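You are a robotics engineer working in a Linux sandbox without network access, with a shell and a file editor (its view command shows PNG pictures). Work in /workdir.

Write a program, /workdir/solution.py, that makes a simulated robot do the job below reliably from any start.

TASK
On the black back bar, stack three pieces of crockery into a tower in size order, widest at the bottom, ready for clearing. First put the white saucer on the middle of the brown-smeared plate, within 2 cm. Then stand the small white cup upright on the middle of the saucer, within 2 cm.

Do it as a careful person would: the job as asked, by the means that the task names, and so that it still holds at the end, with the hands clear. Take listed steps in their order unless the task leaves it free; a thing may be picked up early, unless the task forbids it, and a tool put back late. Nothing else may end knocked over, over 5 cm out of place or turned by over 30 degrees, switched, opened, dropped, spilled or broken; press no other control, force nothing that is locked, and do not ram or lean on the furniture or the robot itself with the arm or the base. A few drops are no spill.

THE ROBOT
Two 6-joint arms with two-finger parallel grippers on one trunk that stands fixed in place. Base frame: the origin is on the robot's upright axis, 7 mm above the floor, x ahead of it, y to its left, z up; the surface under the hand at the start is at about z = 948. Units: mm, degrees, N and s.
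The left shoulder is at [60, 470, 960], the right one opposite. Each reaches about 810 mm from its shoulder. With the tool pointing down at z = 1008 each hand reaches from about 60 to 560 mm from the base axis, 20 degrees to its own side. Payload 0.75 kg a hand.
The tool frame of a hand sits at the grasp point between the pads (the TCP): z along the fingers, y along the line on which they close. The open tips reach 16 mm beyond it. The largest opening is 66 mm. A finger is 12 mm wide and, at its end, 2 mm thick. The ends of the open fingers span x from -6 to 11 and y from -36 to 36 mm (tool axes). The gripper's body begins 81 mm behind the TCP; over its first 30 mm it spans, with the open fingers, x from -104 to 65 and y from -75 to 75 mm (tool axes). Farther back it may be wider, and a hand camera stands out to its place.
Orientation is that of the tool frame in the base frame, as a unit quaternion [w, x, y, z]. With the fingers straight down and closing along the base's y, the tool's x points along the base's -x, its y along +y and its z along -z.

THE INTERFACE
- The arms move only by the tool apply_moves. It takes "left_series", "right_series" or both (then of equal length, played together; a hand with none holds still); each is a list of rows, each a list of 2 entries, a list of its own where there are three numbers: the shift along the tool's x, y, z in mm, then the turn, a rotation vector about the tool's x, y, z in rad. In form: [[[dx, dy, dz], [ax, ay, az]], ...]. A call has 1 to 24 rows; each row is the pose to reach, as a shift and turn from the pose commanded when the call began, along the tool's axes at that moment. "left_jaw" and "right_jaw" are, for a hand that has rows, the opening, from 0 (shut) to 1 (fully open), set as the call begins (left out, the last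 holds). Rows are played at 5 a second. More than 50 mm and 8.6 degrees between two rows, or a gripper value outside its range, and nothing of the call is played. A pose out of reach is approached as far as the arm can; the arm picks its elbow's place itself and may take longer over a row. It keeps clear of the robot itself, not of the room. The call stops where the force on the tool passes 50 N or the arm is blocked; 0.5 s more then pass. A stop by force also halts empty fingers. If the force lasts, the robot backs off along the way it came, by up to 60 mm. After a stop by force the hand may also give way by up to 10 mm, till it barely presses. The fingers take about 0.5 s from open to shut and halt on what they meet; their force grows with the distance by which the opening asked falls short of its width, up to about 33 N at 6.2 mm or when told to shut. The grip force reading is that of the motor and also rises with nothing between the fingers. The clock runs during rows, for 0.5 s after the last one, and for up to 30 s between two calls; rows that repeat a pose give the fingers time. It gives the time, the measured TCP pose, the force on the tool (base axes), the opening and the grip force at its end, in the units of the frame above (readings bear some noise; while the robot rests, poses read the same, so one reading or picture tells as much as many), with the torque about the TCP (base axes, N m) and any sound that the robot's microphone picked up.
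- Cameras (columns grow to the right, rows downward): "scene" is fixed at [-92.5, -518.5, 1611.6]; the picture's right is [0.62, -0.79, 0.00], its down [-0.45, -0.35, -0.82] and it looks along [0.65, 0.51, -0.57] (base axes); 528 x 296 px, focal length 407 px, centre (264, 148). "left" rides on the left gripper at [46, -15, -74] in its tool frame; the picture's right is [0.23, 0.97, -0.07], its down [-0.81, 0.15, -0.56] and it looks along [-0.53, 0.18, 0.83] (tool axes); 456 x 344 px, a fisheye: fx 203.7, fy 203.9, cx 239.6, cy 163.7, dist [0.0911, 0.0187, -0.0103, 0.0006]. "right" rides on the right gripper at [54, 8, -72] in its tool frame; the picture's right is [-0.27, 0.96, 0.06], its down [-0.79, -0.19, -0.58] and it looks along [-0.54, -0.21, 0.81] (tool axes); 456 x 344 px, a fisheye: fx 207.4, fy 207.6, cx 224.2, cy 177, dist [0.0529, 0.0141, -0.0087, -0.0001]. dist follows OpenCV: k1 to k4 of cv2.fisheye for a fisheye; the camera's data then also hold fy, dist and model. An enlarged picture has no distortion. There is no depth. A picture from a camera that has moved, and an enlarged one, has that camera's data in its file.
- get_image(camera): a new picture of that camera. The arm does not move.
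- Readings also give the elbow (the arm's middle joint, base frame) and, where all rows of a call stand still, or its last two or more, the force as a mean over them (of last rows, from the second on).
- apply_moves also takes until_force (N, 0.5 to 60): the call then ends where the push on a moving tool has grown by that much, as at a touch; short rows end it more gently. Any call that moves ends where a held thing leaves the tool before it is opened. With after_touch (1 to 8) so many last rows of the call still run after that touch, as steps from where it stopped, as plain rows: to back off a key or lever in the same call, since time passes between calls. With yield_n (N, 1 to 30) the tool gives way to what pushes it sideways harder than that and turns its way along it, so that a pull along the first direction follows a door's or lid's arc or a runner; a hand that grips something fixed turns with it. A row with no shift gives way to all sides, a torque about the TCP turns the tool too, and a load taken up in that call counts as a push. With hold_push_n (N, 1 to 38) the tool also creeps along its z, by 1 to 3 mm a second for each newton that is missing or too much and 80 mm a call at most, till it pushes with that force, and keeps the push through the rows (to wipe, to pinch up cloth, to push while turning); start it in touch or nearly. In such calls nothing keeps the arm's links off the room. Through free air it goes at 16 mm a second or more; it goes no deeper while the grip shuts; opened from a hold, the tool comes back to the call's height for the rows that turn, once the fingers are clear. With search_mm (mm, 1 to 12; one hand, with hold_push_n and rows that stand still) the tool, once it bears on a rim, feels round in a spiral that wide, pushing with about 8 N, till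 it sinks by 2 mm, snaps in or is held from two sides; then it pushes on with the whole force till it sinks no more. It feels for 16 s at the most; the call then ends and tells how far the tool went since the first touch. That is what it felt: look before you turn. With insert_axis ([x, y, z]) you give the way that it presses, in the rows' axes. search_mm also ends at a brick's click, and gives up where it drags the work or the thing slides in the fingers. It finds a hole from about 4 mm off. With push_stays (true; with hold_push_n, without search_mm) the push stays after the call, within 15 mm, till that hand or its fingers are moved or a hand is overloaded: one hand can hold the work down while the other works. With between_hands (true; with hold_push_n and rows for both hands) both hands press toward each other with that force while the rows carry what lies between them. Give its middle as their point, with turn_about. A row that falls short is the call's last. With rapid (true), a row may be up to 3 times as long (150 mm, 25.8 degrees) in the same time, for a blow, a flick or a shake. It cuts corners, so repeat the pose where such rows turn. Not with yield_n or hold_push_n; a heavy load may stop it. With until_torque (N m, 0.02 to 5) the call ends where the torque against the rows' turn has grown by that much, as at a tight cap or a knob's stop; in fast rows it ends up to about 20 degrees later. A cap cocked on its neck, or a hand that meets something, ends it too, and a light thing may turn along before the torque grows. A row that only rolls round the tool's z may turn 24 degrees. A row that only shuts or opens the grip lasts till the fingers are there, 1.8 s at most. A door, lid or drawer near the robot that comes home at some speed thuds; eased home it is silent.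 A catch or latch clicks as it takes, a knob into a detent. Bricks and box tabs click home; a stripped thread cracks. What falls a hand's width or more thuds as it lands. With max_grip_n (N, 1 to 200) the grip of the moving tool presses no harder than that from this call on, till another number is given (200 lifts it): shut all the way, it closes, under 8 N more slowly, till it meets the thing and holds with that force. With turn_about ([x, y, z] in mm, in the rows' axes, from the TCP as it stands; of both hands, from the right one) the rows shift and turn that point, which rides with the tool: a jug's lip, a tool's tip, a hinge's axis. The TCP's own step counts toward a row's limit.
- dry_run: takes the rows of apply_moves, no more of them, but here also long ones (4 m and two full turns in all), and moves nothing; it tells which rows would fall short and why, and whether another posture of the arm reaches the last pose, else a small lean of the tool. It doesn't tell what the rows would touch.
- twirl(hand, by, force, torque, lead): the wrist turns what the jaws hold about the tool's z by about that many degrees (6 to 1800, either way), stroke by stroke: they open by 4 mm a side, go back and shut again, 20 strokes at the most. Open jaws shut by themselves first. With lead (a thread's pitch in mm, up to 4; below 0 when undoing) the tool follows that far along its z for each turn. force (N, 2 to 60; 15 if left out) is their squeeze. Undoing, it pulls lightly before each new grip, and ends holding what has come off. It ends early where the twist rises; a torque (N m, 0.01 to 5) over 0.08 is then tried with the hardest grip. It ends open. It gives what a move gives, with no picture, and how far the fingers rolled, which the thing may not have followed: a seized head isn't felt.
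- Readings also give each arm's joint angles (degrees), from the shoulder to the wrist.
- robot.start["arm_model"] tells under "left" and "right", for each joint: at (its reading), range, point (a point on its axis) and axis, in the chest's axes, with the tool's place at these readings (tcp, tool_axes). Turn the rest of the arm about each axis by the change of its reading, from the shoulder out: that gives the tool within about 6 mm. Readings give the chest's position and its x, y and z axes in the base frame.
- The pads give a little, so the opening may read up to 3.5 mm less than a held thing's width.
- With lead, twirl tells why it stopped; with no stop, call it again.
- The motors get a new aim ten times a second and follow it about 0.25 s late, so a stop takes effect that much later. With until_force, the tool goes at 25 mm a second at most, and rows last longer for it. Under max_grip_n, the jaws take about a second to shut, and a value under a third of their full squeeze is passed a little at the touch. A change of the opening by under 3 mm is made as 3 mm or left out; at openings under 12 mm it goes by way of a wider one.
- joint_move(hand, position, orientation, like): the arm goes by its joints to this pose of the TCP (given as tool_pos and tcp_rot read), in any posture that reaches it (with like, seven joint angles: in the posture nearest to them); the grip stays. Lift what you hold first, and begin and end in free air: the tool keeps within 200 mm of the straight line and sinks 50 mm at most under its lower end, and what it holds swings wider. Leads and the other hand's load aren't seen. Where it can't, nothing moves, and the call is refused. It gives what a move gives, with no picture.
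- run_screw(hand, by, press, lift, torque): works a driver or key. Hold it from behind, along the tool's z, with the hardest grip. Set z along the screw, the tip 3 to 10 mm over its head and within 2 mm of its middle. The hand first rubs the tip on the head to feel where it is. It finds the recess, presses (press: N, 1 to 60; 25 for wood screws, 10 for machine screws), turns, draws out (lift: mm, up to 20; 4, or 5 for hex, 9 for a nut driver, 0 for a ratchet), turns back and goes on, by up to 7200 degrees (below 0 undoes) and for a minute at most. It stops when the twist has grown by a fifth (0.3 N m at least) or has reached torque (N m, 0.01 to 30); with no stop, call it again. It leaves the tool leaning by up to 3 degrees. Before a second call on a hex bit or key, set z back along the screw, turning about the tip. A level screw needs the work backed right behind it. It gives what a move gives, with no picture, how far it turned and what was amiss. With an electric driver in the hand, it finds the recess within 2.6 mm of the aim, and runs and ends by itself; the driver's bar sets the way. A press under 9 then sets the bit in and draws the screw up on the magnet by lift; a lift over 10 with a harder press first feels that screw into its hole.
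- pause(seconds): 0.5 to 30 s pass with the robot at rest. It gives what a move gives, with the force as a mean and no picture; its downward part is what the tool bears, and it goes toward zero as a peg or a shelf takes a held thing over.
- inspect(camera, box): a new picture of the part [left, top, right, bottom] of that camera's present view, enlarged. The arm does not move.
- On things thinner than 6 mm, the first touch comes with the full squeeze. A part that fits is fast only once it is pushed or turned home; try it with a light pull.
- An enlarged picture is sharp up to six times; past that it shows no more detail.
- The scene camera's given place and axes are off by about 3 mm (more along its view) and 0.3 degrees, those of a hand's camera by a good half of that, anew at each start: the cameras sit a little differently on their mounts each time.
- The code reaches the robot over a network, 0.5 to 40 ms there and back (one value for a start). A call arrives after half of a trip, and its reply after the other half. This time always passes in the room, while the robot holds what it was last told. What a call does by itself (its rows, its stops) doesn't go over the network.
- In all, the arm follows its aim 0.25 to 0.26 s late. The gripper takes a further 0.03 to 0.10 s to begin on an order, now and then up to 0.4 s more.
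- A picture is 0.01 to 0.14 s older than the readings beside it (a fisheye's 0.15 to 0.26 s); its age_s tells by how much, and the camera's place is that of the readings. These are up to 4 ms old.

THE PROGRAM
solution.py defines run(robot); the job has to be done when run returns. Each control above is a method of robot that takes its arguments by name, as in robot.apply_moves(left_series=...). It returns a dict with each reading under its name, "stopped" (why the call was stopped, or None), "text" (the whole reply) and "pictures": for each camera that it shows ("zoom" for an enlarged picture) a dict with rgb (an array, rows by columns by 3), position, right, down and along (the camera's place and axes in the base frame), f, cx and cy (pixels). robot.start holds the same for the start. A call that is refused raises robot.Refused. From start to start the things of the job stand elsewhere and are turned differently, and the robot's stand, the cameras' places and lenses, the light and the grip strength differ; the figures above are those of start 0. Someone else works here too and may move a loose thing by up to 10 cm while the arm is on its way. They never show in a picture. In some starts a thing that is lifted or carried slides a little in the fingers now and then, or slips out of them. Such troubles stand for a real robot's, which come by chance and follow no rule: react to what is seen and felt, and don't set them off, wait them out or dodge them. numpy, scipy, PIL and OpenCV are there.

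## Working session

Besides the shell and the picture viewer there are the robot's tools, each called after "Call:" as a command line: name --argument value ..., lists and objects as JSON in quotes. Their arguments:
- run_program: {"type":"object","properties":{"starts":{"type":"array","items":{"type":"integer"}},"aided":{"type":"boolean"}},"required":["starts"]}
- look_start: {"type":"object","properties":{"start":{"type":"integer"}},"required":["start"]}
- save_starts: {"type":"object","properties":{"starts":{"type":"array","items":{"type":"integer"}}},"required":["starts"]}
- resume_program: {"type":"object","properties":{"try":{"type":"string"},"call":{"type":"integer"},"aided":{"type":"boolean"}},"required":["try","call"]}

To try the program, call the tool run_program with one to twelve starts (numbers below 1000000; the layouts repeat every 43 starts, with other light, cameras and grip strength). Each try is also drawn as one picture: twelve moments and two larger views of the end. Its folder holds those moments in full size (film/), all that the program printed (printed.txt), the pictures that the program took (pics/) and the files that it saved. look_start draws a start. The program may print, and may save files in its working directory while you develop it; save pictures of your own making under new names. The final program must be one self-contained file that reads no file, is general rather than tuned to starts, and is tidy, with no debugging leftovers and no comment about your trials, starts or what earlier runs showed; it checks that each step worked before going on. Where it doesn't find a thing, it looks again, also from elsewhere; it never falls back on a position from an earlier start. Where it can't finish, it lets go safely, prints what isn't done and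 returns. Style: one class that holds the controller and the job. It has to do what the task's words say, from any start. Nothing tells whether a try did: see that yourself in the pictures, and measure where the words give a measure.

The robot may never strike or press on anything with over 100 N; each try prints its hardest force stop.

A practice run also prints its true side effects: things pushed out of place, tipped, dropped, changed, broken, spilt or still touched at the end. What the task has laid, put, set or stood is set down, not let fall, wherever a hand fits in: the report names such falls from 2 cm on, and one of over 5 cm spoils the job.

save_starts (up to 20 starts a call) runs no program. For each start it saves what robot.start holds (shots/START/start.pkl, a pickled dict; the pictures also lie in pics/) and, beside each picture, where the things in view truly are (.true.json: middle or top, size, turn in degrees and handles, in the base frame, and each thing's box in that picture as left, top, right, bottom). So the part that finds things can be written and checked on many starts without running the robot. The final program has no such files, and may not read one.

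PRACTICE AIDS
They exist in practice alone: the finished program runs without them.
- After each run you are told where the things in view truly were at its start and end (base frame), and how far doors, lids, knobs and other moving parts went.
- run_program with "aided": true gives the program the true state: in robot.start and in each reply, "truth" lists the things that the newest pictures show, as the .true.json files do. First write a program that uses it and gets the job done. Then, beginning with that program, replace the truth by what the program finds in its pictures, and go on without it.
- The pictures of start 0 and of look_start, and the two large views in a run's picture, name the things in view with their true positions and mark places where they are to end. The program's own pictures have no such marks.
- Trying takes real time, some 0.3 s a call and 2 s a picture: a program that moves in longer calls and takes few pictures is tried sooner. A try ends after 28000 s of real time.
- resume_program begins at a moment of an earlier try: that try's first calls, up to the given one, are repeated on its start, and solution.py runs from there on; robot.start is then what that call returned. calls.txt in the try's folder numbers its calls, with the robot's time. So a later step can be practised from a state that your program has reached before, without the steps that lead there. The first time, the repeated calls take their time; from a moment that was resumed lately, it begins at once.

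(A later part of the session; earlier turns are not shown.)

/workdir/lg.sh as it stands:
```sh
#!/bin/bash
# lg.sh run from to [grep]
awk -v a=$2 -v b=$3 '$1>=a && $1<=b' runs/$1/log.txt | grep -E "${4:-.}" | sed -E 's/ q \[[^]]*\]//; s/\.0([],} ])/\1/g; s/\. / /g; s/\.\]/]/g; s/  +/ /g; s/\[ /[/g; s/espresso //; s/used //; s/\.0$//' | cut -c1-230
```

Call:
run_program --starts '[4321,4332,4333,4334,4335,4336,4337,4338,4339,4340,4341,4342]'

```text
start 4321: the program ran to its end; ended at 157 s after 130 calls; force stops 0; side effects: none; picture: runs/032_start4321/film.png
truly, at the start (base frame, mm): saucer middle [520.0, -146.0, 965.0], turned -76.0 degrees; used plate top [610.0, -434.0, 966.0], turned 43.0 degrees; espresso cup middle [781.0, -624.0, 986.0], turned -5.0 degrees; chicken pie middle [583.0, 440.0, 985.0], turned -6.0 degrees; pie plate middle [583.0, 440.0, 966.0], turned -6.0 degrees; used plate middle [610.0, -434.0, 966.0], turned -137.0 degrees; roll drawer middle [515.0, -282.0, 815.0], slid to 0.0 (shut 0.0, open 375.0)
truly, at the end (base frame, mm): saucer middle [612.0, -431.0, 972.0], turned -111.0 degrees; espresso cup middle [621.0, -431.0, 1001.0], turned 9.0 degrees; chicken pie middle [583.0, 440.0, 985.0], turned -6.0 degrees; pie plate middle [583.0, 440.0, 966.0], turned -6.0 degrees; used plate middle [610.0, -434.0, 966.0], turned -137.0 degrees; roll drawer middle [515.0, -282.0, 815.0], slid to 0.0 (shut 0.0, open 375.0)
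truly, parts that move: roll drawer slides from 0 (shut) to 375 (open) mm: 0 at the start, 0 to 0 on the way, 0 at the end

start 4332: the program ran to its end; ended at 151 s after 125 calls; force stops 0; side effects: none; picture: runs/032_start4332/film.png
truly, at the start (base frame, mm): saucer middle [518.0, 306.0, 872.0], turned 64.0 degrees; used plate top [459.0, -10.0, 872.0], turned 169.0 degrees; espresso cup middle [583.0, -236.0, 891.0], turned -9.0 degrees; chicken pie middle [402.0, 827.0, 890.0], turned 1.0 degrees; pie plate middle [402.0, 827.0, 873.0], turned 1.0 degrees; sausage roll middle [568.0, 662.0, 886.0], turned -48.0 degrees; used plate middle [459.0, -10.0, 873.0], turned -11.0 degrees; sausage roll middle [634.0, 721.0, 886.0], turned -48.0 degrees; savoury tray middle [634.0, 721.0, 872.0], turned -48.0 degrees; sausage roll middle [673.0, 826.0, 886.0], turned 1.0 degrees
truly, at the end (base frame, mm): saucer middle [462.0, -11.0, 878.0], turned 27.0 degrees; used plate top [459.0, -10.0, 872.0], turned 169.0 degrees; espresso cup middle [465.0, -4.0, 904.0], turned 16.0 degrees
truly, parts that move: roll drawer slides from 0 (shut) to 340 (open) mm: 0 at the start, 0 to 0 on the way, 0 at the end

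start 4333: the program ran to its end; ended at 164 s after 138 calls; force stops 0; side effects: none; picture: runs/032_start4333/film.png
truly, at the start (base frame, mm): saucer middle [409.0, 133.0, 870.0], turned 93.0 degrees; used plate top [356.0, -218.0, 871.0], turned 0.0 degrees; espresso cup middle [488.0, -362.0, 889.0], turned -1.0 degrees; used plate middle [356.0, -218.0, 871.0], turned 180.0 degrees; roll drawer middle [467.0, 40.0, 736.0], slid to 0.0 (shut 0.0, open 336.0)
truly, at the end (base frame, mm): saucer middle [355.0, -218.0, 877.0], turned 73.0 degrees; used plate top [353.0, -213.0, 871.0], turned -1.0 degrees; espresso cup middle [362.0, -214.0, 902.0], turned 25.0 degrees; chicken pie middle [490.0, 689.0, 888.0], turned -3.0 degrees; used plate middle [353.0, -213.0, 871.0], turned 179.0 degrees; pie plate middle [490.0, 689.0, 871.0], turned -3.0 degrees
truly, parts that move: roll drawer slides from 0 (shut) to 336 (open) mm: 0 at the start, 0 to 0 on the way, 0 at the end
Looking again: the cup is not where it was.

start 4334: the program ran to its end; ended at 128 s after 116 calls; force stops 0; side effects: none; picture: runs/032_start4334/film.png
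truly, at the start (base frame, mm): saucer middle [474.0, -2.0, 851.0], turned 100.0 degrees; used plate top [399.0, -172.0, 852.0], turned 111.0 degrees; espresso cup middle [628.0, -198.0, 870.0], turned 13.0 degrees; chicken pie middle [432.0, 792.0, 869.0], turned 1.0 degrees; pie plate middle [432.0, 792.0, 852.0], turned 1.0 degrees; used plate middle [399.0, -172.0, 852.0], turned -69.0 degrees; sausage roll middle [702.0, 613.0, 865.0], turned 1.0 degrees; sausage roll middle [700.0, 703.0, 865.0], turned 1.0 degrees; savoury tray middle [700.0, 703.0, 851.0], turned 1.0 degrees; sausage roll middle [698.0, 794.0, 865.0], turned 1.0 degrees
truly, at the end (base frame, mm): saucer middle [400.0, -173.0, 858.0], turned 89.0 degrees; used plate top [396.0, -169.0, 852.0], turned 110.0 degrees; espresso cup middle [409.0, -170.0, 883.0], turned 27.0 degrees; used plate middle [396.0, -169.0, 852.0], turned -70.0 degrees; chicken pie middle [432.0, 792.0, 869.0], turned 1.0 degrees
truly, parts that move: roll drawer slides from 0 (shut) to 334 (open) mm: 0 at the start, 0 to 0 on the way, 0 at the end

start 4335: the program ran to its end; ended at 143 s after 118 calls; force stops 0; side effects: none; picture: runs/032_start4335/film.png
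truly, at the start (base frame, mm): saucer middle [440.0, 263.0, 865.0], turned -35.0 degrees; used plate top [386.0, 80.0, 866.0], turned -107.0 degrees; espresso cup middle [553.0, -258.0, 884.0], turned -22.0 degrees; used plate middle [386.0, 80.0, 866.0], turned 73.0 degrees; roll drawer middle [475.0, 104.0, 731.0], slid to 0.0 (shut 0.0, open 334.0)
truly, at the end (base frame, mm): saucer middle [388.0, 76.0, 871.0], turned -54.0 degrees; used plate top [386.0, 79.0, 866.0], turned -107.0 degrees; espresso cup middle [396.0, 79.0, 897.0], turned 14.0 degrees; used plate middle [386.0, 79.0, 866.0], turned 73.0 degrees
truly, parts that move: roll drawer slides from 0 (shut) to 334 (open) mm: 0 at the start, 0 to 0 on the way, 0 at the end

start 4336: the program ran to its end; ended at 144 s after 123 calls; force stops 0; side effects: none; picture: runs/032_start4336/film.png
truly, at the start (base frame, mm): saucer middle [400.0, 455.0, 859.0], turned -7.0 degrees; used plate top [400.0, 156.0, 859.0], turned 83.0 degrees; espresso cup middle [554.0, 8.0, 877.0], turned 16.0 degrees; used plate middle [400.0, 156.0, 859.0], turned -97.0 degrees; sponge middle [631.0, 468.0, 868.0]; sausage roll middle [579.0, 675.0, 872.0], turned -33.0 degrees
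truly, at the end (base frame, mm): saucer middle [408.0, 147.0, 865.0], turned -30.0 degrees; used plate top [402.0, 153.0, 859.0], turned 83.0 degrees; espresso cup middle [418.0, 151.0, 890.0], turned 32.0 degrees; used plate middle [402.0, 153.0, 859.0], turned -97.0 degrees; sponge middle [631.0, 468.0, 868.0]
truly, parts that move: roll drawer slides from 0 (shut) to 331 (open) mm: 0 at the start, 0 to 0 on the way, 0 at the end

start 4337: the program ran to its end; ended at 144 s after 122 calls; force stops 0; side effects: none; picture: runs/032_start4337/film.png
truly, at the start (base frame, mm): saucer middle [478.0, 246.0, 837.0], turned -99.0 degrees; used plate top [413.0, 3.0, 837.0], turned -129.0 degrees; espresso cup middle [654.0, -73.0, 855.0], turned -3.0 degrees; used plate middle [413.0, 3.0, 837.0], turned 51.0 degrees
truly, at the end (base frame, mm): saucer middle [416.0, 1.0, 843.0], turned -126.0 degrees; used plate top [411.0, 5.0, 837.0], turned -129.0 degrees; espresso cup middle [422.0, 7.0, 868.0], turned 18.0 degrees

start 4338: the program ran to its end; ended at 142 s after 124 calls; force stops 0; side effects: none; picture: runs/032_start4338/film.png
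truly, at the start (base frame, mm): saucer middle [547.0, 169.0, 920.0], turned -88.0 degrees; used plate top [381.0, -15.0, 921.0], turned -99.0 degrees; espresso cup middle [670.0, -75.0, 940.0], turned 1.0 degrees; used plate middle [381.0, -15.0, 921.0], turned 81.0 degrees; roll drawer middle [455.0, 309.0, 775.0], slid to 0.0 (shut 0.0, open 361.0)
truly, at the end (base frame, mm): saucer middle [382.0, -17.0, 927.0], turned -114.0 degrees; used plate top [381.0, -15.0, 921.0], turned -99.0 degrees; espresso cup middle [388.0, -12.0, 954.0], turned 29.0 degrees; roll drawer middle [455.0, 309.0, 775.0], slid to 0.0 (shut 0.0, open 361.0)
truly, parts that move: roll drawer slides from 0 (shut) to 361 (open) mm: 0 at the start, 0 to 0 on the way, 0 at the end

start 4339: the program ran to its end; ended at 166 s after 134 calls; force stops 0; side effects: none; picture: runs/032_start4339/film.png
truly, at the start (base frame, mm): saucer middle [577.0, 158.0, 867.0], turned 4.0 degrees; used plate top [590.0, -72.0, 868.0], turned 32.0 degrees; espresso cup middle [624.0, -309.0, 886.0], turned -15.0 degrees; chicken pie middle [526.0, 589.0, 885.0], turned -44.0 degrees; pie plate middle [526.0, 589.0, 868.0], turned -44.0 degrees; microwave start button middle [605.0, 908.0, 908.0], slid to -0.0 (shut 0.0, open 2.0); used plate middle [590.0, -72.0, 868.0], turned -148.0 degrees
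truly, at the end (base frame, mm): saucer middle [599.0, -76.0, 874.0], turned -7.0 degrees; used plate top [590.0, -71.0, 868.0], turned 32.0 degrees; espresso cup middle [608.0, -73.0, 899.0], turned 13.0 degrees
truly, parts that move: microwave start button slides from 0 (shut) to 2 (open) mm: -0 at the start, -0 to -0 on the way, -0 at the end; roll drawer slides from 0 (shut) to 336 (open) mm: 0 at the start, 0 to 0 on the way, 0 at the end
Looking again: the cup is not where it was.

start 4340: the program ran to its end; ended at 243 s after 176 calls; force stops 0; side effects: none; picture: runs/032_start4340/film.png
truly, at the start (base frame, mm): saucer middle [490.0, 157.0, 854.0], turned 170.0 degrees; used plate top [342.0, -119.0, 855.0], turned -28.0 degrees; espresso cup middle [412.0, -322.0, 873.0], turned -1.0 degrees; used plate middle [342.0, -119.0, 855.0], turned 152.0 degrees; roll drawer middle [417.0, 70.0, 722.0], slid to 0.0 (shut 0.0, open 330.0)
truly, at the end (base frame, mm): saucer middle [347.0, -129.0, 861.0], turned 138.0 degrees; used plate top [342.0, -119.0, 855.0], turned -28.0 degrees; espresso cup middle [354.0, -124.0, 886.0], turned 26.0 degrees; used plate middle [342.0, -119.0, 855.0], turned 152.0 degrees
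truly, parts that move: roll drawer slides from 0 (shut) to 330 (open) mm: 0 at the start, 0 to 0 on the way, 0 at the end

start 4341: the program ran to its end; ended at 224 s after 189 calls; force stops 0; side effects: none; picture: runs/032_start4341/film.png
truly, at the start (base frame, mm): saucer middle [580.0, 253.0, 871.0], turned 90.0 degrees; used plate top [425.0, -5.0, 872.0], turned 136.0 degrees; espresso cup middle [727.0, -216.0, 890.0], turned 22.0 degrees; chicken pie middle [352.0, 755.0, 889.0], turned -22.0 degrees; pie plate middle [352.0, 755.0, 872.0], turned -22.0 degrees; used plate middle [425.0, -5.0, 872.0], turned -44.0 degrees; sausage roll middle [576.0, 646.0, 885.0], turned -8.0 degrees; sausage roll middle [587.0, 730.0, 885.0], turned -8.0 degrees; savoury tray middle [576.0, 646.0, 871.0], turned -8.0 degrees; sausage roll middle [564.0, 562.0, 885.0], turned -8.0 degrees; microwave time dial middle [328.0, 1100.0, 1017.0], turned to -0.0 degrees (shut 0.0, open 330.0); microwave start button middle [339.0, 1080.0, 913.0], slid to -0.0 (shut 0.0, open 2.0); roll drawer middle [427.0, 99.0, 735.0], slid to 0.0 (shut 0.0, open 340.0); microwave stop button middle [334.0, 1122.0, 913.0], slid to -0.0 (shut 0.0, open 2.0)
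truly, at the end (base frame, mm): saucer middle [428.0, -7.0, 878.0], turned 50.0 degrees; used plate top [424.0, -4.0, 872.0], turned 137.0 degrees; espresso cup middle [436.0, -2.0, 904.0], turned 52.0 degrees; chicken pie middle [352.0, 755.0, 889.0], turned -22.0 degrees; pie plate middle [352.0, 755.0, 872.0], turned -22.0 degrees; sausage roll middle [564.0, 562.0, 885.0], turned -8.0 degrees; sausage roll middle [576.0, 646.0, 885.0], turned -8.0 degrees; savoury tray middle [576.0, 646.0, 871.0], turned -8.0 degrees
truly, parts that move: microwave time dial turns from 0 (shut) to 330 (open) degrees: -0 at the start, -0 to -0 on the way, -0 at the end; microwave start button slides from 0 (shut) to 2 (open) mm: -0 at the start, -0 to -0 on the way, -0 at the end; roll drawer slides from 0 (shut) to 340 (open) mm: 0 at the start, 0 to 0 on the way, 0 at the end; microwave stop button slides from 0 (shut) to 2 (open) mm: -0 at the start, -0 to -0 on the way, -0 at the end
Looking again: the saucer has been moved.
Looking again: the saucer slid in the fingers and was put down for a new grip.

start 4342: the program ran to its end; ended at 141 s after 115 calls; force stops 0; side effects: none; picture: runs/032_start4342/film.png
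truly, at the start (base frame, mm): saucer middle [571.0, 127.0, 836.0], turned 41.0 degrees; used plate top [610.0, -117.0, 837.0], turned 7.0 degrees; espresso cup middle [587.0, -256.0, 855.0], turned -9.0 degrees; chicken pie middle [406.0, 585.0, 854.0], turned -3.0 degrees; pie plate middle [406.0, 585.0, 837.0], turned -3.0 degrees; microwave time dial middle [441.0, 929.0, 977.0], turned to -0.0 degrees (shut 0.0, open 330.0); microwave start button middle [449.0, 908.0, 877.0], slid to -0.0 (shut 0.0, open 2.0); microwave stop button middle [451.0, 949.0, 877.0], slid to -0.0 (shut 0.0, open 2.0); used plate middle [610.0, -117.0, 837.0], turned -173.0 degrees; sausage roll middle [713.0, 564.0, 850.0], turned 1.0 degrees; roll drawer middle [385.0, -42.0, 705.0], slid to 0.0 (shut 0.0, open 329.0)
truly, at the end (base frame, mm): saucer middle [618.0, -112.0, 843.0], turned 21.0 degrees; used plate top [610.0, -117.0, 837.0], turned 7.0 degrees; espresso cup middle [624.0, -109.0, 868.0], turned 3.0 degrees; chicken pie middle [406.0, 585.0, 854.0], turned -3.0 degrees; pie plate middle [406.0, 585.0, 837.0], turned -3.0 degrees
truly, parts that move: microwave time dial turns from 0 (shut) to 330 (open) degrees: -0 at the start, -0 to -0 on the way, -0 at the end; microwave start button slides from 0 (shut) to 2 (open) mm: -0 at the start, -0 to -0 on the way, -0 at the end; microwave stop button slides from 0 (shut) to 2 (open) mm: -0 at the start, -0 to -0 on the way, -0 at the end; roll drawer slides from 0 (shut) to 329 (open) mm: 0 at the start, 0 to 0 on the way, 0 at the end
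```

```bash
cd /workdir && ls && wc -l vis.py arm.py job.py dbg.py && ./lg.sh 032_start4340 0 200 'SURVEY|PLAN|PRINT' | head -60
```

```text
arm.py
arm_v2.py
arm_v3.py
arm_v4.py
base.py
dbg.py
dev.py
e1.py
e2.py
e3.py
e4.py
e5.py
ed.py
final.py
final_v1.py
handles.pkl
hook.py
job.py
job_old.py
job_v2.py
job_v3.py
job_v4.py
lg.sh
mkhook.py
mont.py
mot.py
pics
pk.py
rep.py
runs
sh.py
shots
solution.py
start0
t1.py
t10.py
t11.py
t12.py
t13.py
t14.py
t15.py
t16.py
t17.py
t18.py
t19.py
t2.py
t20.py
t21.py
t22.py
t23.py
t24.py
t25.py
t26.py
t27.py
t28.py
t29.py
t3.py
t30.py
t31.npy
t31.py
t32.py
t33.py
t34.py
t35.py
t4.py
t5.py
t6.py
t7.py
t8.py
t9.py
tab.py
vis.py
vis_v4.py
zooms.pkl
  339 vis.py
  247 arm.py
  683 job.py
   65 dbg.py
 1334 total
36 SURVEY level 841.6 scale 0.905 handle 0 {'plate': [348, -128, 842], 'saucer': [496, 152, 841], 'cup': [408, -329, 847]} {}
36 PLAN saucer {'hand': 'left', 'tilt': 65, 'swing': 0, 'effort': 0}
137 SURVEY level 843.5 scale 0.902 handle 0 {'plate': [347, -125, 843], 'saucer': [352, -135, 850], 'cup': [410, -322, 850]} {'saucer': [5, -10, 7]}
137 PLAN cup {'hand': 'right', 'tilt': 50, 'swing': 0, 'effort': 14.83058668182261}
176 SURVEY level 843.5 scale 0.902 handle 28 {'plate': [347, -126, 843], 'saucer': [352, -134, 850], 'cup': [350, -135, 856]} {'saucer': [5, -9, 6], 'cup': [3, -10, 13]}
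```

```bash
cd /workdir && cat vis.py
```

```text
"""Stack the saucer on the smeared plate, and the cup on the saucer.

The scene camera finds the pieces and checks the tower after each step; a hand's camera guides each grip,
watches the load and finds the plate again before the load is set down. Units are mm and degrees.
A piece is a dict of its kind, the middle of its foot, its axis and its scale.
"""
import cv2
import numpy as np
from scipy import ndimage
from scipy.spatial.transform import Rotation

UP = np.array([0.0, 0.0, 1.0])
# Outer profiles (radius, height) of the set of crockery at scale 1; the scale is measured.
PROFILES = {
    "saucer": np.array([[34.0, 0.0], [60.0, 9.5], [60.0, 12.3]]),
    "plate": np.array([[50.0, 0.0], [84.8, 11.0], [84.8, 14.4]]),
    "cup": np.array([[18.6, 0.0], [25.8, 12.7], [30.2, 33.7], [31.0, 54.0]]),
}
RADIUS = {kind: profile[-1, 0] for kind, profile in PROFILES.items()}
WELL = 7.0  # the height of the flat middle of a dish
# How a piece rests off the middle of the one below it: (offset, height of its foot, outward lean in degrees).
RESTS = {
    "saucer": np.array([[16, 7, 0], [40, 10, -5], [60, 13, -10], [80, 13, -6], [95, 10, 14],
                        [115, 7, 12], [145, 2, 4]]),
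    "cup": np.array([[10, 7, 0], [20, 8.5, -4], [35, 11, -10], [60, 12, -10]]),
}
# The middle line (radius, height) of the cup's handle.
HANDLE = np.array([[36, 46], [40, 46], [44, 46], [48, 40], [51, 34], [48, 28], [45, 23], [40, 22], [36, 21]], float)


def unit(v):
    v = np.asarray(v, float)
    return v / np.linalg.norm(v, axis=-1, keepdims=True)


def turn(rotvec):
    return Rotation.from_rotvec(rotvec).as_matrix()


def wrap(degrees):
    return (degrees + 180) % 360 - 180


def across(axis):
    """Two unit vectors at right angles to axis and to each other."""
    first = unit(np.cross([0.0, 1.0, 0.0] if abs(axis[1]) < 0.9 else [1.0, 0.0, 0.0], axis))
    return first, np.cross(axis, first)


def project(pic, points):
    """Pixels at which a picture shows points of the base frame."""
    d = np.asarray(points, float) - pic["position"]
    x, y, z = d @ pic["right"], d @ pic["down"], d @ pic["along"]
    if pic.get("model") == "fisheye":
        r = np.hypot(x, y) + 1e-9
        t = np.arctan2(r, z)
        gain = t * (1 + sum(k * np.minimum(t, 1.5) ** (2 * i + 2) for i, k in enumerate(pic["dist"]))) / r
    else:
        gain = 1 / np.maximum(z, 1e-6)
    return np.stack([pic["cx"] - 0.5 + pic["f"] * gain * x,
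                     pic["cy"] - 0.5 + pic.get("fy", pic["f"]) * gain * y], -1)


def rays(pic, pixels):
    """Unit lines of sight, in the base frame, of a picture's pixels."""
    pixels = np.asarray(pixels, float)
    x = (pixels[..., 0] + 0.5 - pic["cx"]) / pic["f"]
    y = (pixels[..., 1] + 0.5 - pic["cy"]) / pic.get("fy", pic["f"])
    z = np.ones_like(x)
    if pic.get("model") == "fisheye":
        r = np.hypot(x, y) + 1e-9
        t = r
        for _ in range(10):
            t = r / (1 + sum(k * np.minimum(t, 1.5) ** (2 * i + 2) for i, k in enumerate(pic["dist"])))
        x, y, z = x / r * np.sin(t), y / r * np.sin(t), np.cos(t)
    return unit(x[..., None] * pic["right"] + y[..., None] * pic["down"] + z[..., None] * pic["along"])


def sample(image, pixels):
    """Values of a one-channel image between its pixels; nan outside."""
    return ndimage.map_coordinates(image, [pixels[..., 1], pixels[..., 0]], order=1, cval=np.nan)


def hide(pic, bodies):
    """Mark the parts of a picture that convex bodies, given by their corners, cover."""
    mask = np.zeros(np.shape(pic["rgb"])[:2], np.uint8)
    for corners in bodies:
        ahead = corners[(corners - pic["position"]) @ pic["along"] > 2]
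        if len(ahead) > 2:
            cv2.fillConvexPoly(mask, cv2.convexHull(np.clip(project(pic, ahead), -2e4, 2e4).astype(np.int32)), 1)
    return dict(pic, hidden=cv2.dilate(mask, np.ones((11, 11))).astype(np.float32) + pic.get("hidden", 0))


def in_sight(pic, pixels):
    """Whether pixels lie in the picture and are not marked as covered."""
    return sample(pic.get("hidden", 0 * channel(pic, "red")), pixels) < 0.5


def channel(pic, name):
    """'white' is high on clean china only, 'bright' on smeared china too."""
    if name not in pic:
        rgb = cv2.GaussianBlur(np.asarray(pic["rgb"], np.float32), (0, 0), 0.6)
        pic["white"], pic["bright"] = rgb.min(2), rgb.max(2)
        pic["red"], pic["green"], pic["blue"] = rgb[..., 0], rgb[..., 1], rgb[..., 2]
    return pic[name]


def circle(piece, radius, height, count=48):
    """Points on a ring about a piece's axis; radius and height are at scale 1."""
    a, b = across(piece["axis"])
    t = np.arange(count)[:, None] * 2 * np.pi / count
    return piece["foot"] + piece["scale"] * (height * piece["axis"] + radius * (np.cos(t) * a + np.sin(t) * b))


def surface(piece):
    """Points on a piece's outside, without a cup's handle."""
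    return np.vstack([circle(piece, r, h, 72) for r, h in PROFILES[piece["kind"]]])


def ground(kind, points, scale):
    """The height of a dish's upper face, or of the bar beside it, under points given from the dish's foot."""
    (well, _), _, (radius, top) = PROFILES[kind] * scale
    out = np.linalg.norm(points[..., :2], axis=-1)
    return np.interp(out, [well, radius, radius + 3, radius + 4], [WELL * scale, top, top, 0])


def make_piece(kind, foot, scale, axis=UP):
    return {"kind": kind, "foot": np.array(foot, float), "scale": float(scale), "axis": unit(axis)}


def moved(piece, shift, rotvec=(0, 0, 0), about=0.0):
    """A piece shifted, then turned about a point."""
    return dict(piece, foot=about + turn(rotvec) @ (piece["foot"] + shift - about), axis=turn(rotvec) @ piece["axis"])


def apart(first, second):
    """The level distance between two pieces' feet."""
    return np.linalg.norm((first["foot"] - second["foot"])[:2])


def fit_outline(pic, guess, slack, reach, any_ground=False):
    """Fit a piece's outline to the bright-to-dark edges of a picture.

    slack: how far (sideways mm, height mm, lean degrees, scale) the piece may be from the guess.
    reach: how far from the guessed outline edges are sought, in mm.
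    any_ground: take every change of colour for an edge, as the piece is not seen against the black bar.
    The result also has support, the share of its outline that lies on edges, and strain, the slack that it took.
    """
    count = 72
    names = ["red", "green", "blue"] if any_ground else ["bright" if guess["kind"] == "plate" else "white"]
    eye = np.asarray(pic["position"], float)
    top = PROFILES[guess["kind"]][-1, 1]
    pivot = guess["foot"] + guess["axis"] * top * guess["scale"]
    view = unit(pivot - eye)
    plane = np.array(across(view))
    lean = np.array(across(guess["axis"]))
    sigma = np.array([slack[0], slack[0], slack[1], np.radians(slack[2]), np.radians(slack[2]), slack[3]])

    def piece_at(x):
        x = x * sigma
        axis, scale = unit(guess["axis"] + x[3:5] @ lean), guess["scale"] + x[5]
        shift = x[:2] @ lean + x[2] * guess["axis"]
        return make_piece(guess["kind"], pivot + shift - axis * top * scale, scale, axis)

    def flat(x):
        d = surface(piece_at(x)) - eye
        return d @ plane.T / np.maximum(d @ view, 5.0)[:, None]

    def pixels(points):
        return project(pic, eye + 100 * (view + points @ plane))

    x = np.zeros(6)
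    pixel = 1e-3 / max(np.sqrt(abs(np.linalg.det(pixels(1e-3 * np.eye(2)) - pixels(np.zeros(2))))), 1e-3)
    width = float(np.clip(reach / np.linalg.norm(pivot - eye) / pixel, 3.0, 80.0))
    widths = [width, width] + [w for w in width * 0.55 ** np.arange(1, 7) if w > 3] + [3.0, 3.0]
    for width in widths:
        hull = cv2.convexHull((flat(x) * 1e3).astype(np.float32))[:, 0].astype(float) / 1e3
        sides = np.roll(hull, -1, 0) - hull
        lengths = np.linalg.norm(sides, axis=1)
        ends = np.cumsum(lengths)
        at = (np.arange(count) + 0.5) / count * ends[-1]
        i = np.searchsorted(ends, at)
        points = hull[i] + sides[i] * (1 - (ends[i] - at) / lengths[i])[:, None]
        normals = unit(sides[i][:, ::-1] * [1, -1])
        steps = np.arange(-np.ceil(width) - 2, np.ceil(width) + 2.1, 0.5)
        probes = pixels(points[:, None] + normals[:, None] * (steps * pixel)[:, None])
        lines = np.stack([sample(channel(pic, name), probes) for name in names], -1)
        drop = np.nan_to_num(lines[:, :-6] - lines[:, 6:] + lines[:, 2:-4] - lines[:, 4:-2]) / 1.5
        drop = np.sqrt((drop ** 2).mean(-1)) if any_ground else drop[..., 0]
        steps = steps[3:-3]
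        j = np.argmax((drop * (1 - 0.5 * (steps / width) ** 2))[:, 1:-1], 1) + 1
        rows = np.arange(count)
        before, peak, after = drop[rows, j - 1], drop[rows, j], drop[rows, j + 1]
        offset = steps[j] + 0.25 * np.clip((after - before) / np.maximum(2 * peak - before - after, 1e-3), -2, 2)
        shown = in_sight(pic, pixels(points))
        strong = peak > (8.0 if any_ground else max(10.0, 0.2 * np.percentile(peak, 75)))
        strong &= shown & in_sight(pic, pixels(points + normals * offset[:, None] * pixel))
        edge = (points * normals).sum(1) + offset * pixel

        def misfit(x):
            return ((flat(x) @ normals.T).max(0) - edge) / pixel

        for tolerance in np.array([0.6, 0.3, 0.15]) * width:
            r = misfit(x)
            slope = np.stack([(misfit(x + 0.01 * e) - r) / 0.01 for e in np.eye(6)], 1)
            weight = strong / (1 + (r / tolerance) ** 2) ** 2 / (0.5 * width) ** 2
            x = x - np.linalg.solve(slope.T * weight @ slope + np.eye(6), slope.T @ (weight * r) + x)
            x = np.clip(x, -5, 5)
    size = ends[-1] / pixel / (2 * np.pi)
    hits = strong & (abs(misfit(x)) < 0.5 + 0.012 * size)
    return dict(piece_at(x), support=hits.sum() / max(shown.sum(), 0.55 * count), strain=np.abs(x).max())


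def best_fit(pic, guesses, slack, allowed=lambda piece: True):
    """The best outline against any ground that one of the guesses leads to; earlier ones are preferred."""
    best = dict(guesses[0], support=0.0)
    for guess in guesses:
        seen = fit_outline(pic, fit_outline(pic, guess, slack, 4, True), slack, 2, True)
        if seen["support"] > best["support"] + 0.05 and allowed(seen):
            best = seen
        if best["support"] > 0.85:
            break
    return best


def ring_centres(pic, height, radius, near, within, count):
    """Likely centres of a bright level ring at a height, best first, as (votes, x, y)."""
    if "edges" not in pic:
        grey = channel(pic, "red")
        rows, columns = np.nonzero(cv2.Canny(grey.astype(np.uint8), 60, 120, L2gradient=True))
        uphill = unit(np.stack([ndimage.gaussian_filter(grey, 1.0, order=order)[rows, columns] + 1e-6
                                for order in ((0, 1), (1, 0))], 1))
        at = np.stack([columns, rows], 1)
        pic["edges"] = rays(pic, [at, at + uphill[:, ::-1] * [1, -1], at + uphill])[:, in_sight(pic, at)]
    sight = pic["edges"][:, (pic["edges"][..., 2] < -0.1).all(0)]
    point, along, inward = pic["position"][:2] + sight[..., :2] * (height - pic["position"][2]) / sight[..., 2:]
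    length = np.linalg.norm(along - point, axis=1)
    normal = (along - point)[:, ::-1] * [1, -1] / length[:, None]
    votes = point + radius * normal * np.sign((normal * (inward - point)).sum(1))[:, None]
    bins = [near[i] + np.arange(-within, within + 4.0, 4.0) for i in (0, 1)]
    tally = np.histogram2d(votes[:, 0], votes[:, 1], bins, weights=np.minimum(length / radius, 0.2))[0]
    tally = ndimage.gaussian_filter(tally, 0.6 + radius / 80)
    i, j = np.nonzero((tally == ndimage.maximum_filter(tally, 9)) & (tally > 0.012))
    return sorted(zip(tally[i, j], bins[0][i] + 2, bins[1][j] + 2), reverse=True)[:count]


def smear(pic, piece):
    """How brown the china inside an outline is; infinite where it is no china or holds food."""
    radius, top = PROFILES[piece["kind"]][-1]
    at = project(pic, [circle(piece, radius * part, top - 5 * (1 - part), 36) for part in np.linspace(0.05, 0.88, 18)])
    rgb = 1 + np.nan_to_num(np.stack([sample(channel(pic, name), at) for name in ("red", "green", "blue")], -1))
    shown = in_sight(pic, at)
    if shown.mean() < 0.1:
        return np.inf

    def whitest(among):
        return among & (rgb.min(-1) >= np.percentile(rgb[among].min(-1), 88))

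    lit = shown & (rgb[..., 0] >= 0.5 * np.percentile(rgb[shown, 0], 90))
    white = rgb[whitest(shown)].mean(0)
    red, green, blue = np.moveaxis(rgb / white, -1, 0)
    warmth = (red - blue) / red
    food = ((warmth > 0.5) & lit & (red > 0.7))[:9].mean() > 0.06
    green_band = piece["kind"] != "cup" and np.percentile((green - red) * lit, 60, axis=1)[12:].max() > 0.05
    if white.mean() < 90 or np.ptp(white) > 0.36 * white.max() or food or green_band:
        return np.inf
    # Glare is clipped to pure white, so beside it the camera's colour cast would pass for a smear.
    matt = lit & (rgb.max(-1) < 246)
    matt = matt if matt.sum() > 0.1 * lit.sum() else lit
    return np.percentile(warmth[matt], 88) - warmth[whitest(matt)].mean()


def looks_right(pic, piece):
    return smear(pic, piece) < {"saucer": 0.07, "cup": 0.2, "plate": 0.5}[piece["kind"]]


def search(pic, kind, level, scale, near, within, slack, count=6):
    """Outlines of a kind that stand at a level near a place, best first."""
    radius, top = PROFILES[kind][-1] * scale
    found = [fit_outline(pic, make_piece(kind, [x, y, level], scale), slack, 0.25 * radius + 3)
             for _, x, y in ring_centres(pic, level + top, radius, near, within, count)]
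    distinct = []
    for piece in sorted(found, key=lambda piece: -piece["support"]):
        if piece["support"] > 0.45 and all(apart(piece, other) > radius for other in distinct):
            distinct.append(piece)
    return distinct


def find_rim(pic, kind, base, within):
    """Where a piece's rim shows best if the piece rests on or against another one, china on china."""
    a, b = across(base["axis"])
    radius, top = PROFILES[kind][-1]
    image = channel(pic, "white")
    t = np.arange(40)[:, None] * 2 * np.pi / 40
    spokes = np.cos(t) * a + np.sin(t) * b
    centre = np.zeros(2)
    coarse = 1.25 if kind == "cup" else 3.0
    for extent, step in ((within, coarse), (coarse, coarse / 4)):
        line = np.arange(-extent, extent + step / 2, step)
        shifts = centre + np.stack(np.meshgrid(line, line), -1).reshape(-1, 2)
        offset = np.linalg.norm(shifts, axis=1, keepdims=True) + 1e-6
        rise, lean = (np.interp(offset, RESTS[kind][:, 0], RESTS[kind][:, i]) for i in (1, 2))
        feet = base["foot"] + base["scale"] * (shifts @ [a, b] + rise * base["axis"])
        axes = unit(base["axis"] + np.tan(np.radians(lean)) * (shifts @ [a, b]) / offset)
        out = unit(spokes - (axes @ spokes.T / (axes @ base["axis"])[:, None])[..., None] * base["axis"])

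        def ring(extra):
            points = feet[:, None] + base["scale"] * (top * axes[:, None] + (radius + extra) * out)
            return sample(image, project(pic, points))

        if kind == "cup":
            lip = ring(-1.5)
            contrast = np.minimum(lip - ring(-5.0), 2 * (lip - ring(2.0)) + 0.04 * lip) / (lip + 20) / 0.08
        else:
            inside = ring(-1.0 - 0.7 * step)
            contrast = (inside - ring(1.5 + 0.7 * step)) / (inside + 60) / 0.08
        scores = np.clip(np.nan_to_num(contrast), -1, 1).mean(1)
        best = np.argmax(scores)
        centre = shifts[best]
    return dict(make_piece(kind, feet[best], base["scale"], axes[best]), support=scores[best])


def handle_bearing(pic, cup, dishes):
    """The direction (degrees) in which a cup's handle stands out; None unless it shows against the bare bar."""
    image = channel(pic, "white")
    body = project(pic, np.vstack([circle(cup, r + 2, h) for r, h in PROFILES["cup"]]))
    body = cv2.convexHull(body.astype(np.float32))
    # What is left when thin bright things are wiped out is the bar behind them, with its glare.
    brush = cv2.getStructuringElement(cv2.MORPH_ELLIPSE, (int(0.2 * np.sqrt(cv2.contourArea(body))) | 1,) * 2)
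    loops = project(pic, [circle(cup, r, h, 72) for r, h in HANDLE])
    behind = sample(cv2.morphologyEx(image, cv2.MORPH_OPEN, brush), loops)
    china = np.median(np.nan_to_num(sample(image, project(pic, circle(cup, 20, 40)))))
    shown = np.array([[cv2.pointPolygonTest(body, (float(u), float(v)), False) < 0 for u, v in ring] for ring in loops])
    shown &= in_sight(hide(pic, [surface(dish) for dish in dishes]), loops)
    whiteness = (sample(image, loops) - behind) / np.maximum(china - behind, 40)
    score = np.where(shown, np.clip(4 * whiteness - 1.2, -1, 1), 0).mean(0)
    best = np.argmax(ndimage.gaussian_filter1d(score, 0.7, mode="wrap"))
    out = circle(cup, 1, 0, 72)[best] - cup["foot"]
    return np.degrees(np.arctan2(out[1], out[0])) if score[best] > 0.15 else None
```

```bash
cd /workdir && cat arm.py
```

```text
HANDS = ("left", "right")
FULL_OPENING = 66.0
TIP = 16.0
BAR_HEIGHT = 938.0  # above the floor, at scale 1; only a first guess
FLOOR = -7.0
WORK_AREA = (550.0, 0.0), 750.0  # its middle, and how far from that pieces are sought
SEAT = {"saucer": 7.0, "cup": 14.0}  # how high a stacked piece's foot is above the bar, at scale 1
LONGEST_SPAN = 600.0  # shoulder to wrist
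NEAREST_WRIST = 165.0  # from the waist's axis
SCOOP_TILT, CARRY_TILT = 51.0, 65.0
SCOOP_OPENING, RELEASE_OPENING = 22.0, 44.0
CUP_GRIP = 39.0  # above the cup's foot, at scale 1
LOW_GAP = {"saucer": 19.0, "cup": 28.0}  # under a load over the bare bar
HIGH_GAP = {"saucer": 30.0, "cup": 46.0}  # the same near the plate
# Where a hand's camera sees most of the plate past the load: beyond its middle, and toward the other hand.
LOOKOUT = {"saucer": (20.0, 26.0), "cup": (-70.0, 0.0)}
SWINGS = (0, 22, -22, 40, -40, 60, -60)
ROUNDS = 12
# Corners of a shut finger, in tool axes.
FINGER = np.array([[x, y, z] for z, half, thick in ((17, 6, 3), (-38, 20, 27), (-62, 22, 35))
                   for x in (-half, half) for y in (-1, thick)], float)
# Balls of 12 mm radius that outline the hand, in tool axes.
HAND_OUTLINE = np.array([[x, y, z] for x in (-20, 15) for y in (-63, -30, 0, 30, 63) for z in (-93, -105)]
                        + [[0, y, z] for y, z in ((-40, -30), (40, -30), (-55, -60), (55, -60))]
                        + [[x, y, z] for x, z in ((53, -78), (-60, -95), (-92, -93), (-92, -130)) for y in (-15, 15)],
                        float)
# How far a piece may be from where it is expected: sideways mm, height mm, lean degrees, scale.
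SCENE_SLACK = (12, 1, 0.5, 0.015)
HAND_SLACK = (15, 12, 4, 1e-4)
CARRY_SLACK = (14, 5, 2, 1e-4)
CLOSE_SLACK = (4, 2, 1.5, 1e-4)
STILL_SLACK = (0.7, 0.7, 0.5, 1e-4)
HELD_SLACK = {"saucer": (5, 2, 3, 1e-4), "cup": (8, 5, 10, 1e-4)}


class Setback(Exception):
    """A step did not work out, so the robot has to look at the bar again."""


class CrockeryStacker:
    def __init__(self, robot):
        self.robot = robot
        self.now = robot.start
        self.shoulder, self.bent = {}, {}
        for hand in HANDS:
            model = robot.start["arm_model"][hand]
            joints = np.array([model["point"][i] for i in (1, 3, 5)] + [model["tcp"]], float)
            self.shoulder[hand] = joints[0] + robot.start["chest position"]
            self.links = np.linalg.norm(np.diff(joints, axis=0), axis=1)
        self.command = {hand: self.reading(hand) for hand in HANDS}
        self.target = {hand: self.upright_pose(hand) for hand in HANDS}
        self.adrift = set(HANDS)  # hands whose commanded pose is known only roughly
        self.way = {hand: np.zeros(4, int) for hand in HANDS}
        self.trim = {hand: np.zeros((2, 4)) for hand in HANDS}
        self.skew = {hand: np.eye(3) for hand in HANDS}
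        self.eye = np.array(robot.start["pictures"]["scene"]["position"], float)
        self.level = self.scale = self.handle = None
        self.gauged = False
        self.where, self.tower = {}, {}
        self.stood, self.failures = [], []
        self.load = self.attempt = None
        self.tip_error = 0.0

    # ---- arm model

    def reading(self, hand):
        """The TCP's position and axes as last read."""
        w, x, y, z = self.now[hand + "_tcp_rot"]
        return np.array(self.now[hand + "_tool_pos"], float), Rotation.from_quat([x, y, z, w]).as_matrix()

    def tool(self, hand):
        """The reading, with the axes set right by what the hand's camera has shown."""
        position, axes = self.reading(hand)
        return position, axes @ self.skew[hand]

    def axes(self, hand, pose):
        """Tool axes of a pose (x, y, z, tilt away from the shoulder, roll, swing out of the arm's plane)."""
        d = pose[:3] - self.shoulder[hand]
        heading = np.degrees(np.arctan2(d[1], d[0])) + pose[5]
        return Rotation.from_euler("ZYZ", [heading, 180 - pose[3], pose[4]], degrees=True).as_matrix()

    def posture(self, hand, position, axes):
        """Waist, shoulder, elbow and wrist angles (degrees, upward positive) and the joints' places."""
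        upper, fore, last = self.links
        shoulder, wrist = self.shoulder[hand], position - last * axes[:, 2]
        d = wrist - shoulder
        out, span = unit(d * [1, 1, 0]), min(np.linalg.norm(d), upper + fore - 0.1)
        rise = np.arctan2(d[2], d @ out)
        first = rise + np.arccos((upper ** 2 + span ** 2 - fore ** 2) / (2 * upper * span))
        second = rise - np.arccos((fore ** 2 + span ** 2 - upper ** 2) / (2 * fore * span))
        third = np.arctan2(axes[2, 2], axes[:, 2] @ out)
        elbow = shoulder + upper * (np.cos(first) * out + np.sin(first) * UP)
        angles = np.degrees([np.arctan2(d[1], d[0]), first, second - first, third - second])
        return angles, [shoulder, shoulder, elbow, wrist], np.cross(out, UP)

    def lead(self, hand, position, axes):
        """The command that brings the soft joints to a pose, each from the side it comes from."""
        _, pivots, hinge = self.posture(hand, position, axes)
        load = np.linalg.norm((position - self.shoulder[hand])[:2]) / 500
        band = np.array([[-0.15, -0.1 * load, -0.2, -0.15], [0.15, 2.0 * load, 0.65, 0.4]]) + self.trim[hand]
        extra = np.radians(band[self.way[hand], range(4)])
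        for j in (3, 2, 1, 0):
            bend = turn((hinge if j else UP) * extra[j])
            position, axes = pivots[j] + bend @ (position - pivots[j]), bend @ axes
        return position, axes

    def aim(self, hand, point, up, tool_point, tool_up, swing):
        """The pose that lays a point and a direction of the tool on a point and a direction of the room."""
        pose = np.r_[point, 0.0, 0.0, swing]
        for _ in range(5):
            pose[3:5] = 90.0, 0.0
            pose[3] = np.degrees(np.arccos(-tool_up[2]) - np.arctan2(up @ self.axes(hand, pose)[:, 2], up[2]))
            seen = up @ self.axes(hand, pose)
            pose[4] = np.degrees(np.angle(complex(*seen[:2]) / complex(*tool_up[:2])))
            pose[:3] = point - self.axes(hand, pose) @ tool_point
        return pose

    def stretch(self, hand, pose):
        """How far the wrist is from the shoulder, and from the waist's axis."""
        d = pose[:3] - self.links[2] * self.axes(hand, pose)[:, 2] - self.shoulder[hand]
        return np.linalg.norm(d), np.linalg.norm(d[:2])

    def drawn_in(self, hand, pose):
        """The pose, drawn toward the shoulder as far as the arm's length demands."""
        pose = np.array(pose, float)
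        back = unit((self.shoulder[hand] - pose[:3]) * [1, 1, 0])
        for _ in range(8):
            pose[:3] += back * max(0.0, self.stretch(hand, pose)[0] - LONGEST_SPAN)
        return pose

    def feasible(self, hand, pose):
        span, radius = self.stretch(hand, pose)
        if span > LONGEST_SPAN + 0.5 or radius < NEAREST_WRIST:
            return False
        if pose[5] == 0:
            return True
        axes = self.axes(hand, pose)
        _, pivots, hinge = self.posture(hand, pose[:3], axes)
        forearm = unit(pivots[3] - pivots[2])
        straight = np.array([np.cross(forearm, hinge), -hinge, forearm])
        twist, bend, roll = Rotation.from_matrix(straight @ axes).as_euler("ZYZ", degrees=True)
        roll = wrap(twist + roll - pose[4]) + pose[4] - twist
        return abs(twist) < 160 and 12 < bend < 115 and abs(roll) < 160

    def clearance(self, hand, pose, pieces):
        """The least gap between the hand at a pose and any of the pieces."""
        points = pose[:3] + HAND_OUTLINE @ self.axes(hand, pose).T
        gaps = [100.0]
        for piece in pieces:
            radius, top = PROFILES[piece["kind"]][-1] * self.scale
            d = points - piece["foot"]
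            radius += 15 * (piece["kind"] == "cup")
            gaps.append(np.maximum(np.linalg.norm(d[:, :2], axis=1) - radius, d[:, 2] - top).min() - 12)
        return min(gaps)

    # ---- motion

    def play(self, hand, goals, opening=None, **options):
        """Send commanded poses as rows; False if the hand was stopped or fell short."""
        path = [self.command[hand]]
        for position, axes in goals:
            start, start_axes = path[-1]
            twist = Rotation.from_matrix(start_axes.T @ axes).as_rotvec()
            parts = int(max(np.linalg.norm(position - start) / 45, np.linalg.norm(twist) / np.radians(7.0))) + 1
            path += [(start + (position - start) * i / parts, start_axes @ turn(twist * i / parts))
                     for i in range(1, parts + 1)]
        if opening is not None:
            options[hand + "_jaw"] = float(np.clip(opening / FULL_OPENING, 0, 1))
        for first in range(1, len(path), 20):
            start, start_axes = self.command[hand]
            chunk = path[first:first + 20]
            options[hand + "_series"] = [[((position - start) @ start_axes).tolist(),
                                          Rotation.from_matrix(start_axes.T @ axes).as_rotvec().tolist()]
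                                         for position, axes in chunk]
            self.now = self.robot.apply_moves(**options)
            if self.now["stopped"] or "out of reach" in self.now["text"]:
                self.guess_command(hand)
                return False
            self.command[hand] = chunk[-1]
        return True

    def guess_command(self, hand):
        """Infer a hand's commanded pose from its reading, after a move that did not arrive."""
        here = self.reading(hand)
        self.command[hand] = here if self.now["stopped"] else self.lead(hand, *here)
        self.adrift.add(hand)

    def move(self, hand, pose, step=25.0, opening=None, free=True, arc=False, **options):
        """Move in a line to a pose, step mm a row; in free air, learn how far the joints lag."""
        start, pose = self.target[hand], self.drawn_in(hand, pose)
        ends = [complex(*(end[:2] - self.shoulder[hand][:2])) for end in (start, pose)]
        count = int(max(np.linalg.norm(pose[:3] - start[:3]) / step, np.abs(pose[3:] - start[3:]).max() * 5 / step)) + 1
        begin = self.posture(hand, *self.tool(hand))[0]
        angles = begin if free else self.bent[hand]
        poses, goals = [], []
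        for i in range(1, count + 1):
            between = start + (pose - start) * i / count
            if arc:
                place = ends[0] * (ends[1] / ends[0]) ** (i / count)
                between[:2] = self.shoulder[hand][:2] + [place.real, place.imag]
            poses.append(self.drawn_in(hand, between))
            position, axes = poses[-1][:3], self.axes(hand, poses[-1])
            wanted = self.posture(hand, position, axes)[0]
            moving = abs(wanted - angles) > 0.12
            self.way[hand] = np.where(moving, wanted > angles, self.way[hand])
            angles = self.bent[hand] = np.where(moving, wanted, angles)
            goals.append(self.lead(hand, position, axes @ self.skew[hand].T))
        done = self.play(hand, goals + goals[-1:] * (2 if free else 1), opening, **options)
        position, axes = self.tool(hand)
        if done and np.linalg.norm(position - pose[:3]) > 35:
            self.guess_command(hand)
            done = False
        if not done:
            pose = min(poses, key=lambda other: np.linalg.norm(self.axes(hand, other) - axes))
            pose[:3] = position
        elif free:
            error = np.clip(wanted - self.posture(hand, position, axes)[0], -1, 1) * (abs(wanted - begin) > 0.12)
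            self.trim[hand][self.way[hand], range(4)] += 0.5 * error
            self.trim[hand] = np.clip(self.trim[hand], -1.2, 1.2)
        self.target[hand] = pose
        return done

    def jaws(self, hand, opening, rows=3, **options):
        return self.play(hand, [self.command[hand]] * rows, opening, **options)

    def upright_pose(self, hand):
        """The pose that points a hand straight down, just above where it is."""
        position, axes = self.reading(hand)
        pose = np.r_[position + 4 * UP, 0.0, 0.0, 0.0]
        pose[4] = np.degrees(Rotation.from_matrix(self.axes(hand, pose).T @ axes).as_rotvec()[2])
        return pose

    def take_command(self, hand, pose):
        """Bring a hand to an upright pose by its joints, so that its commanded pose is known exactly."""
        x, y, z, w = Rotation.from_matrix(self.axes(hand, pose)).as_quat()
        like = [*self.now[hand + "_joint angles"][:4], 0.0, 100.0, -pose[4]]
        try:
            self.now = self.robot.joint_move(hand=hand, position=pose[:3].tolist(), orientation=[w, x, y, z], like=like)
        except self.robot.Refused:
            return
        if self.now["stopped"]:
            self.target[hand], self.command[hand] = self.upright_pose(hand), self.reading(hand)
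        else:
            self.target[hand], self.command[hand] = pose, (pose[:3].copy(), self.axes(hand, pose))
            self.adrift.discard(hand)
```

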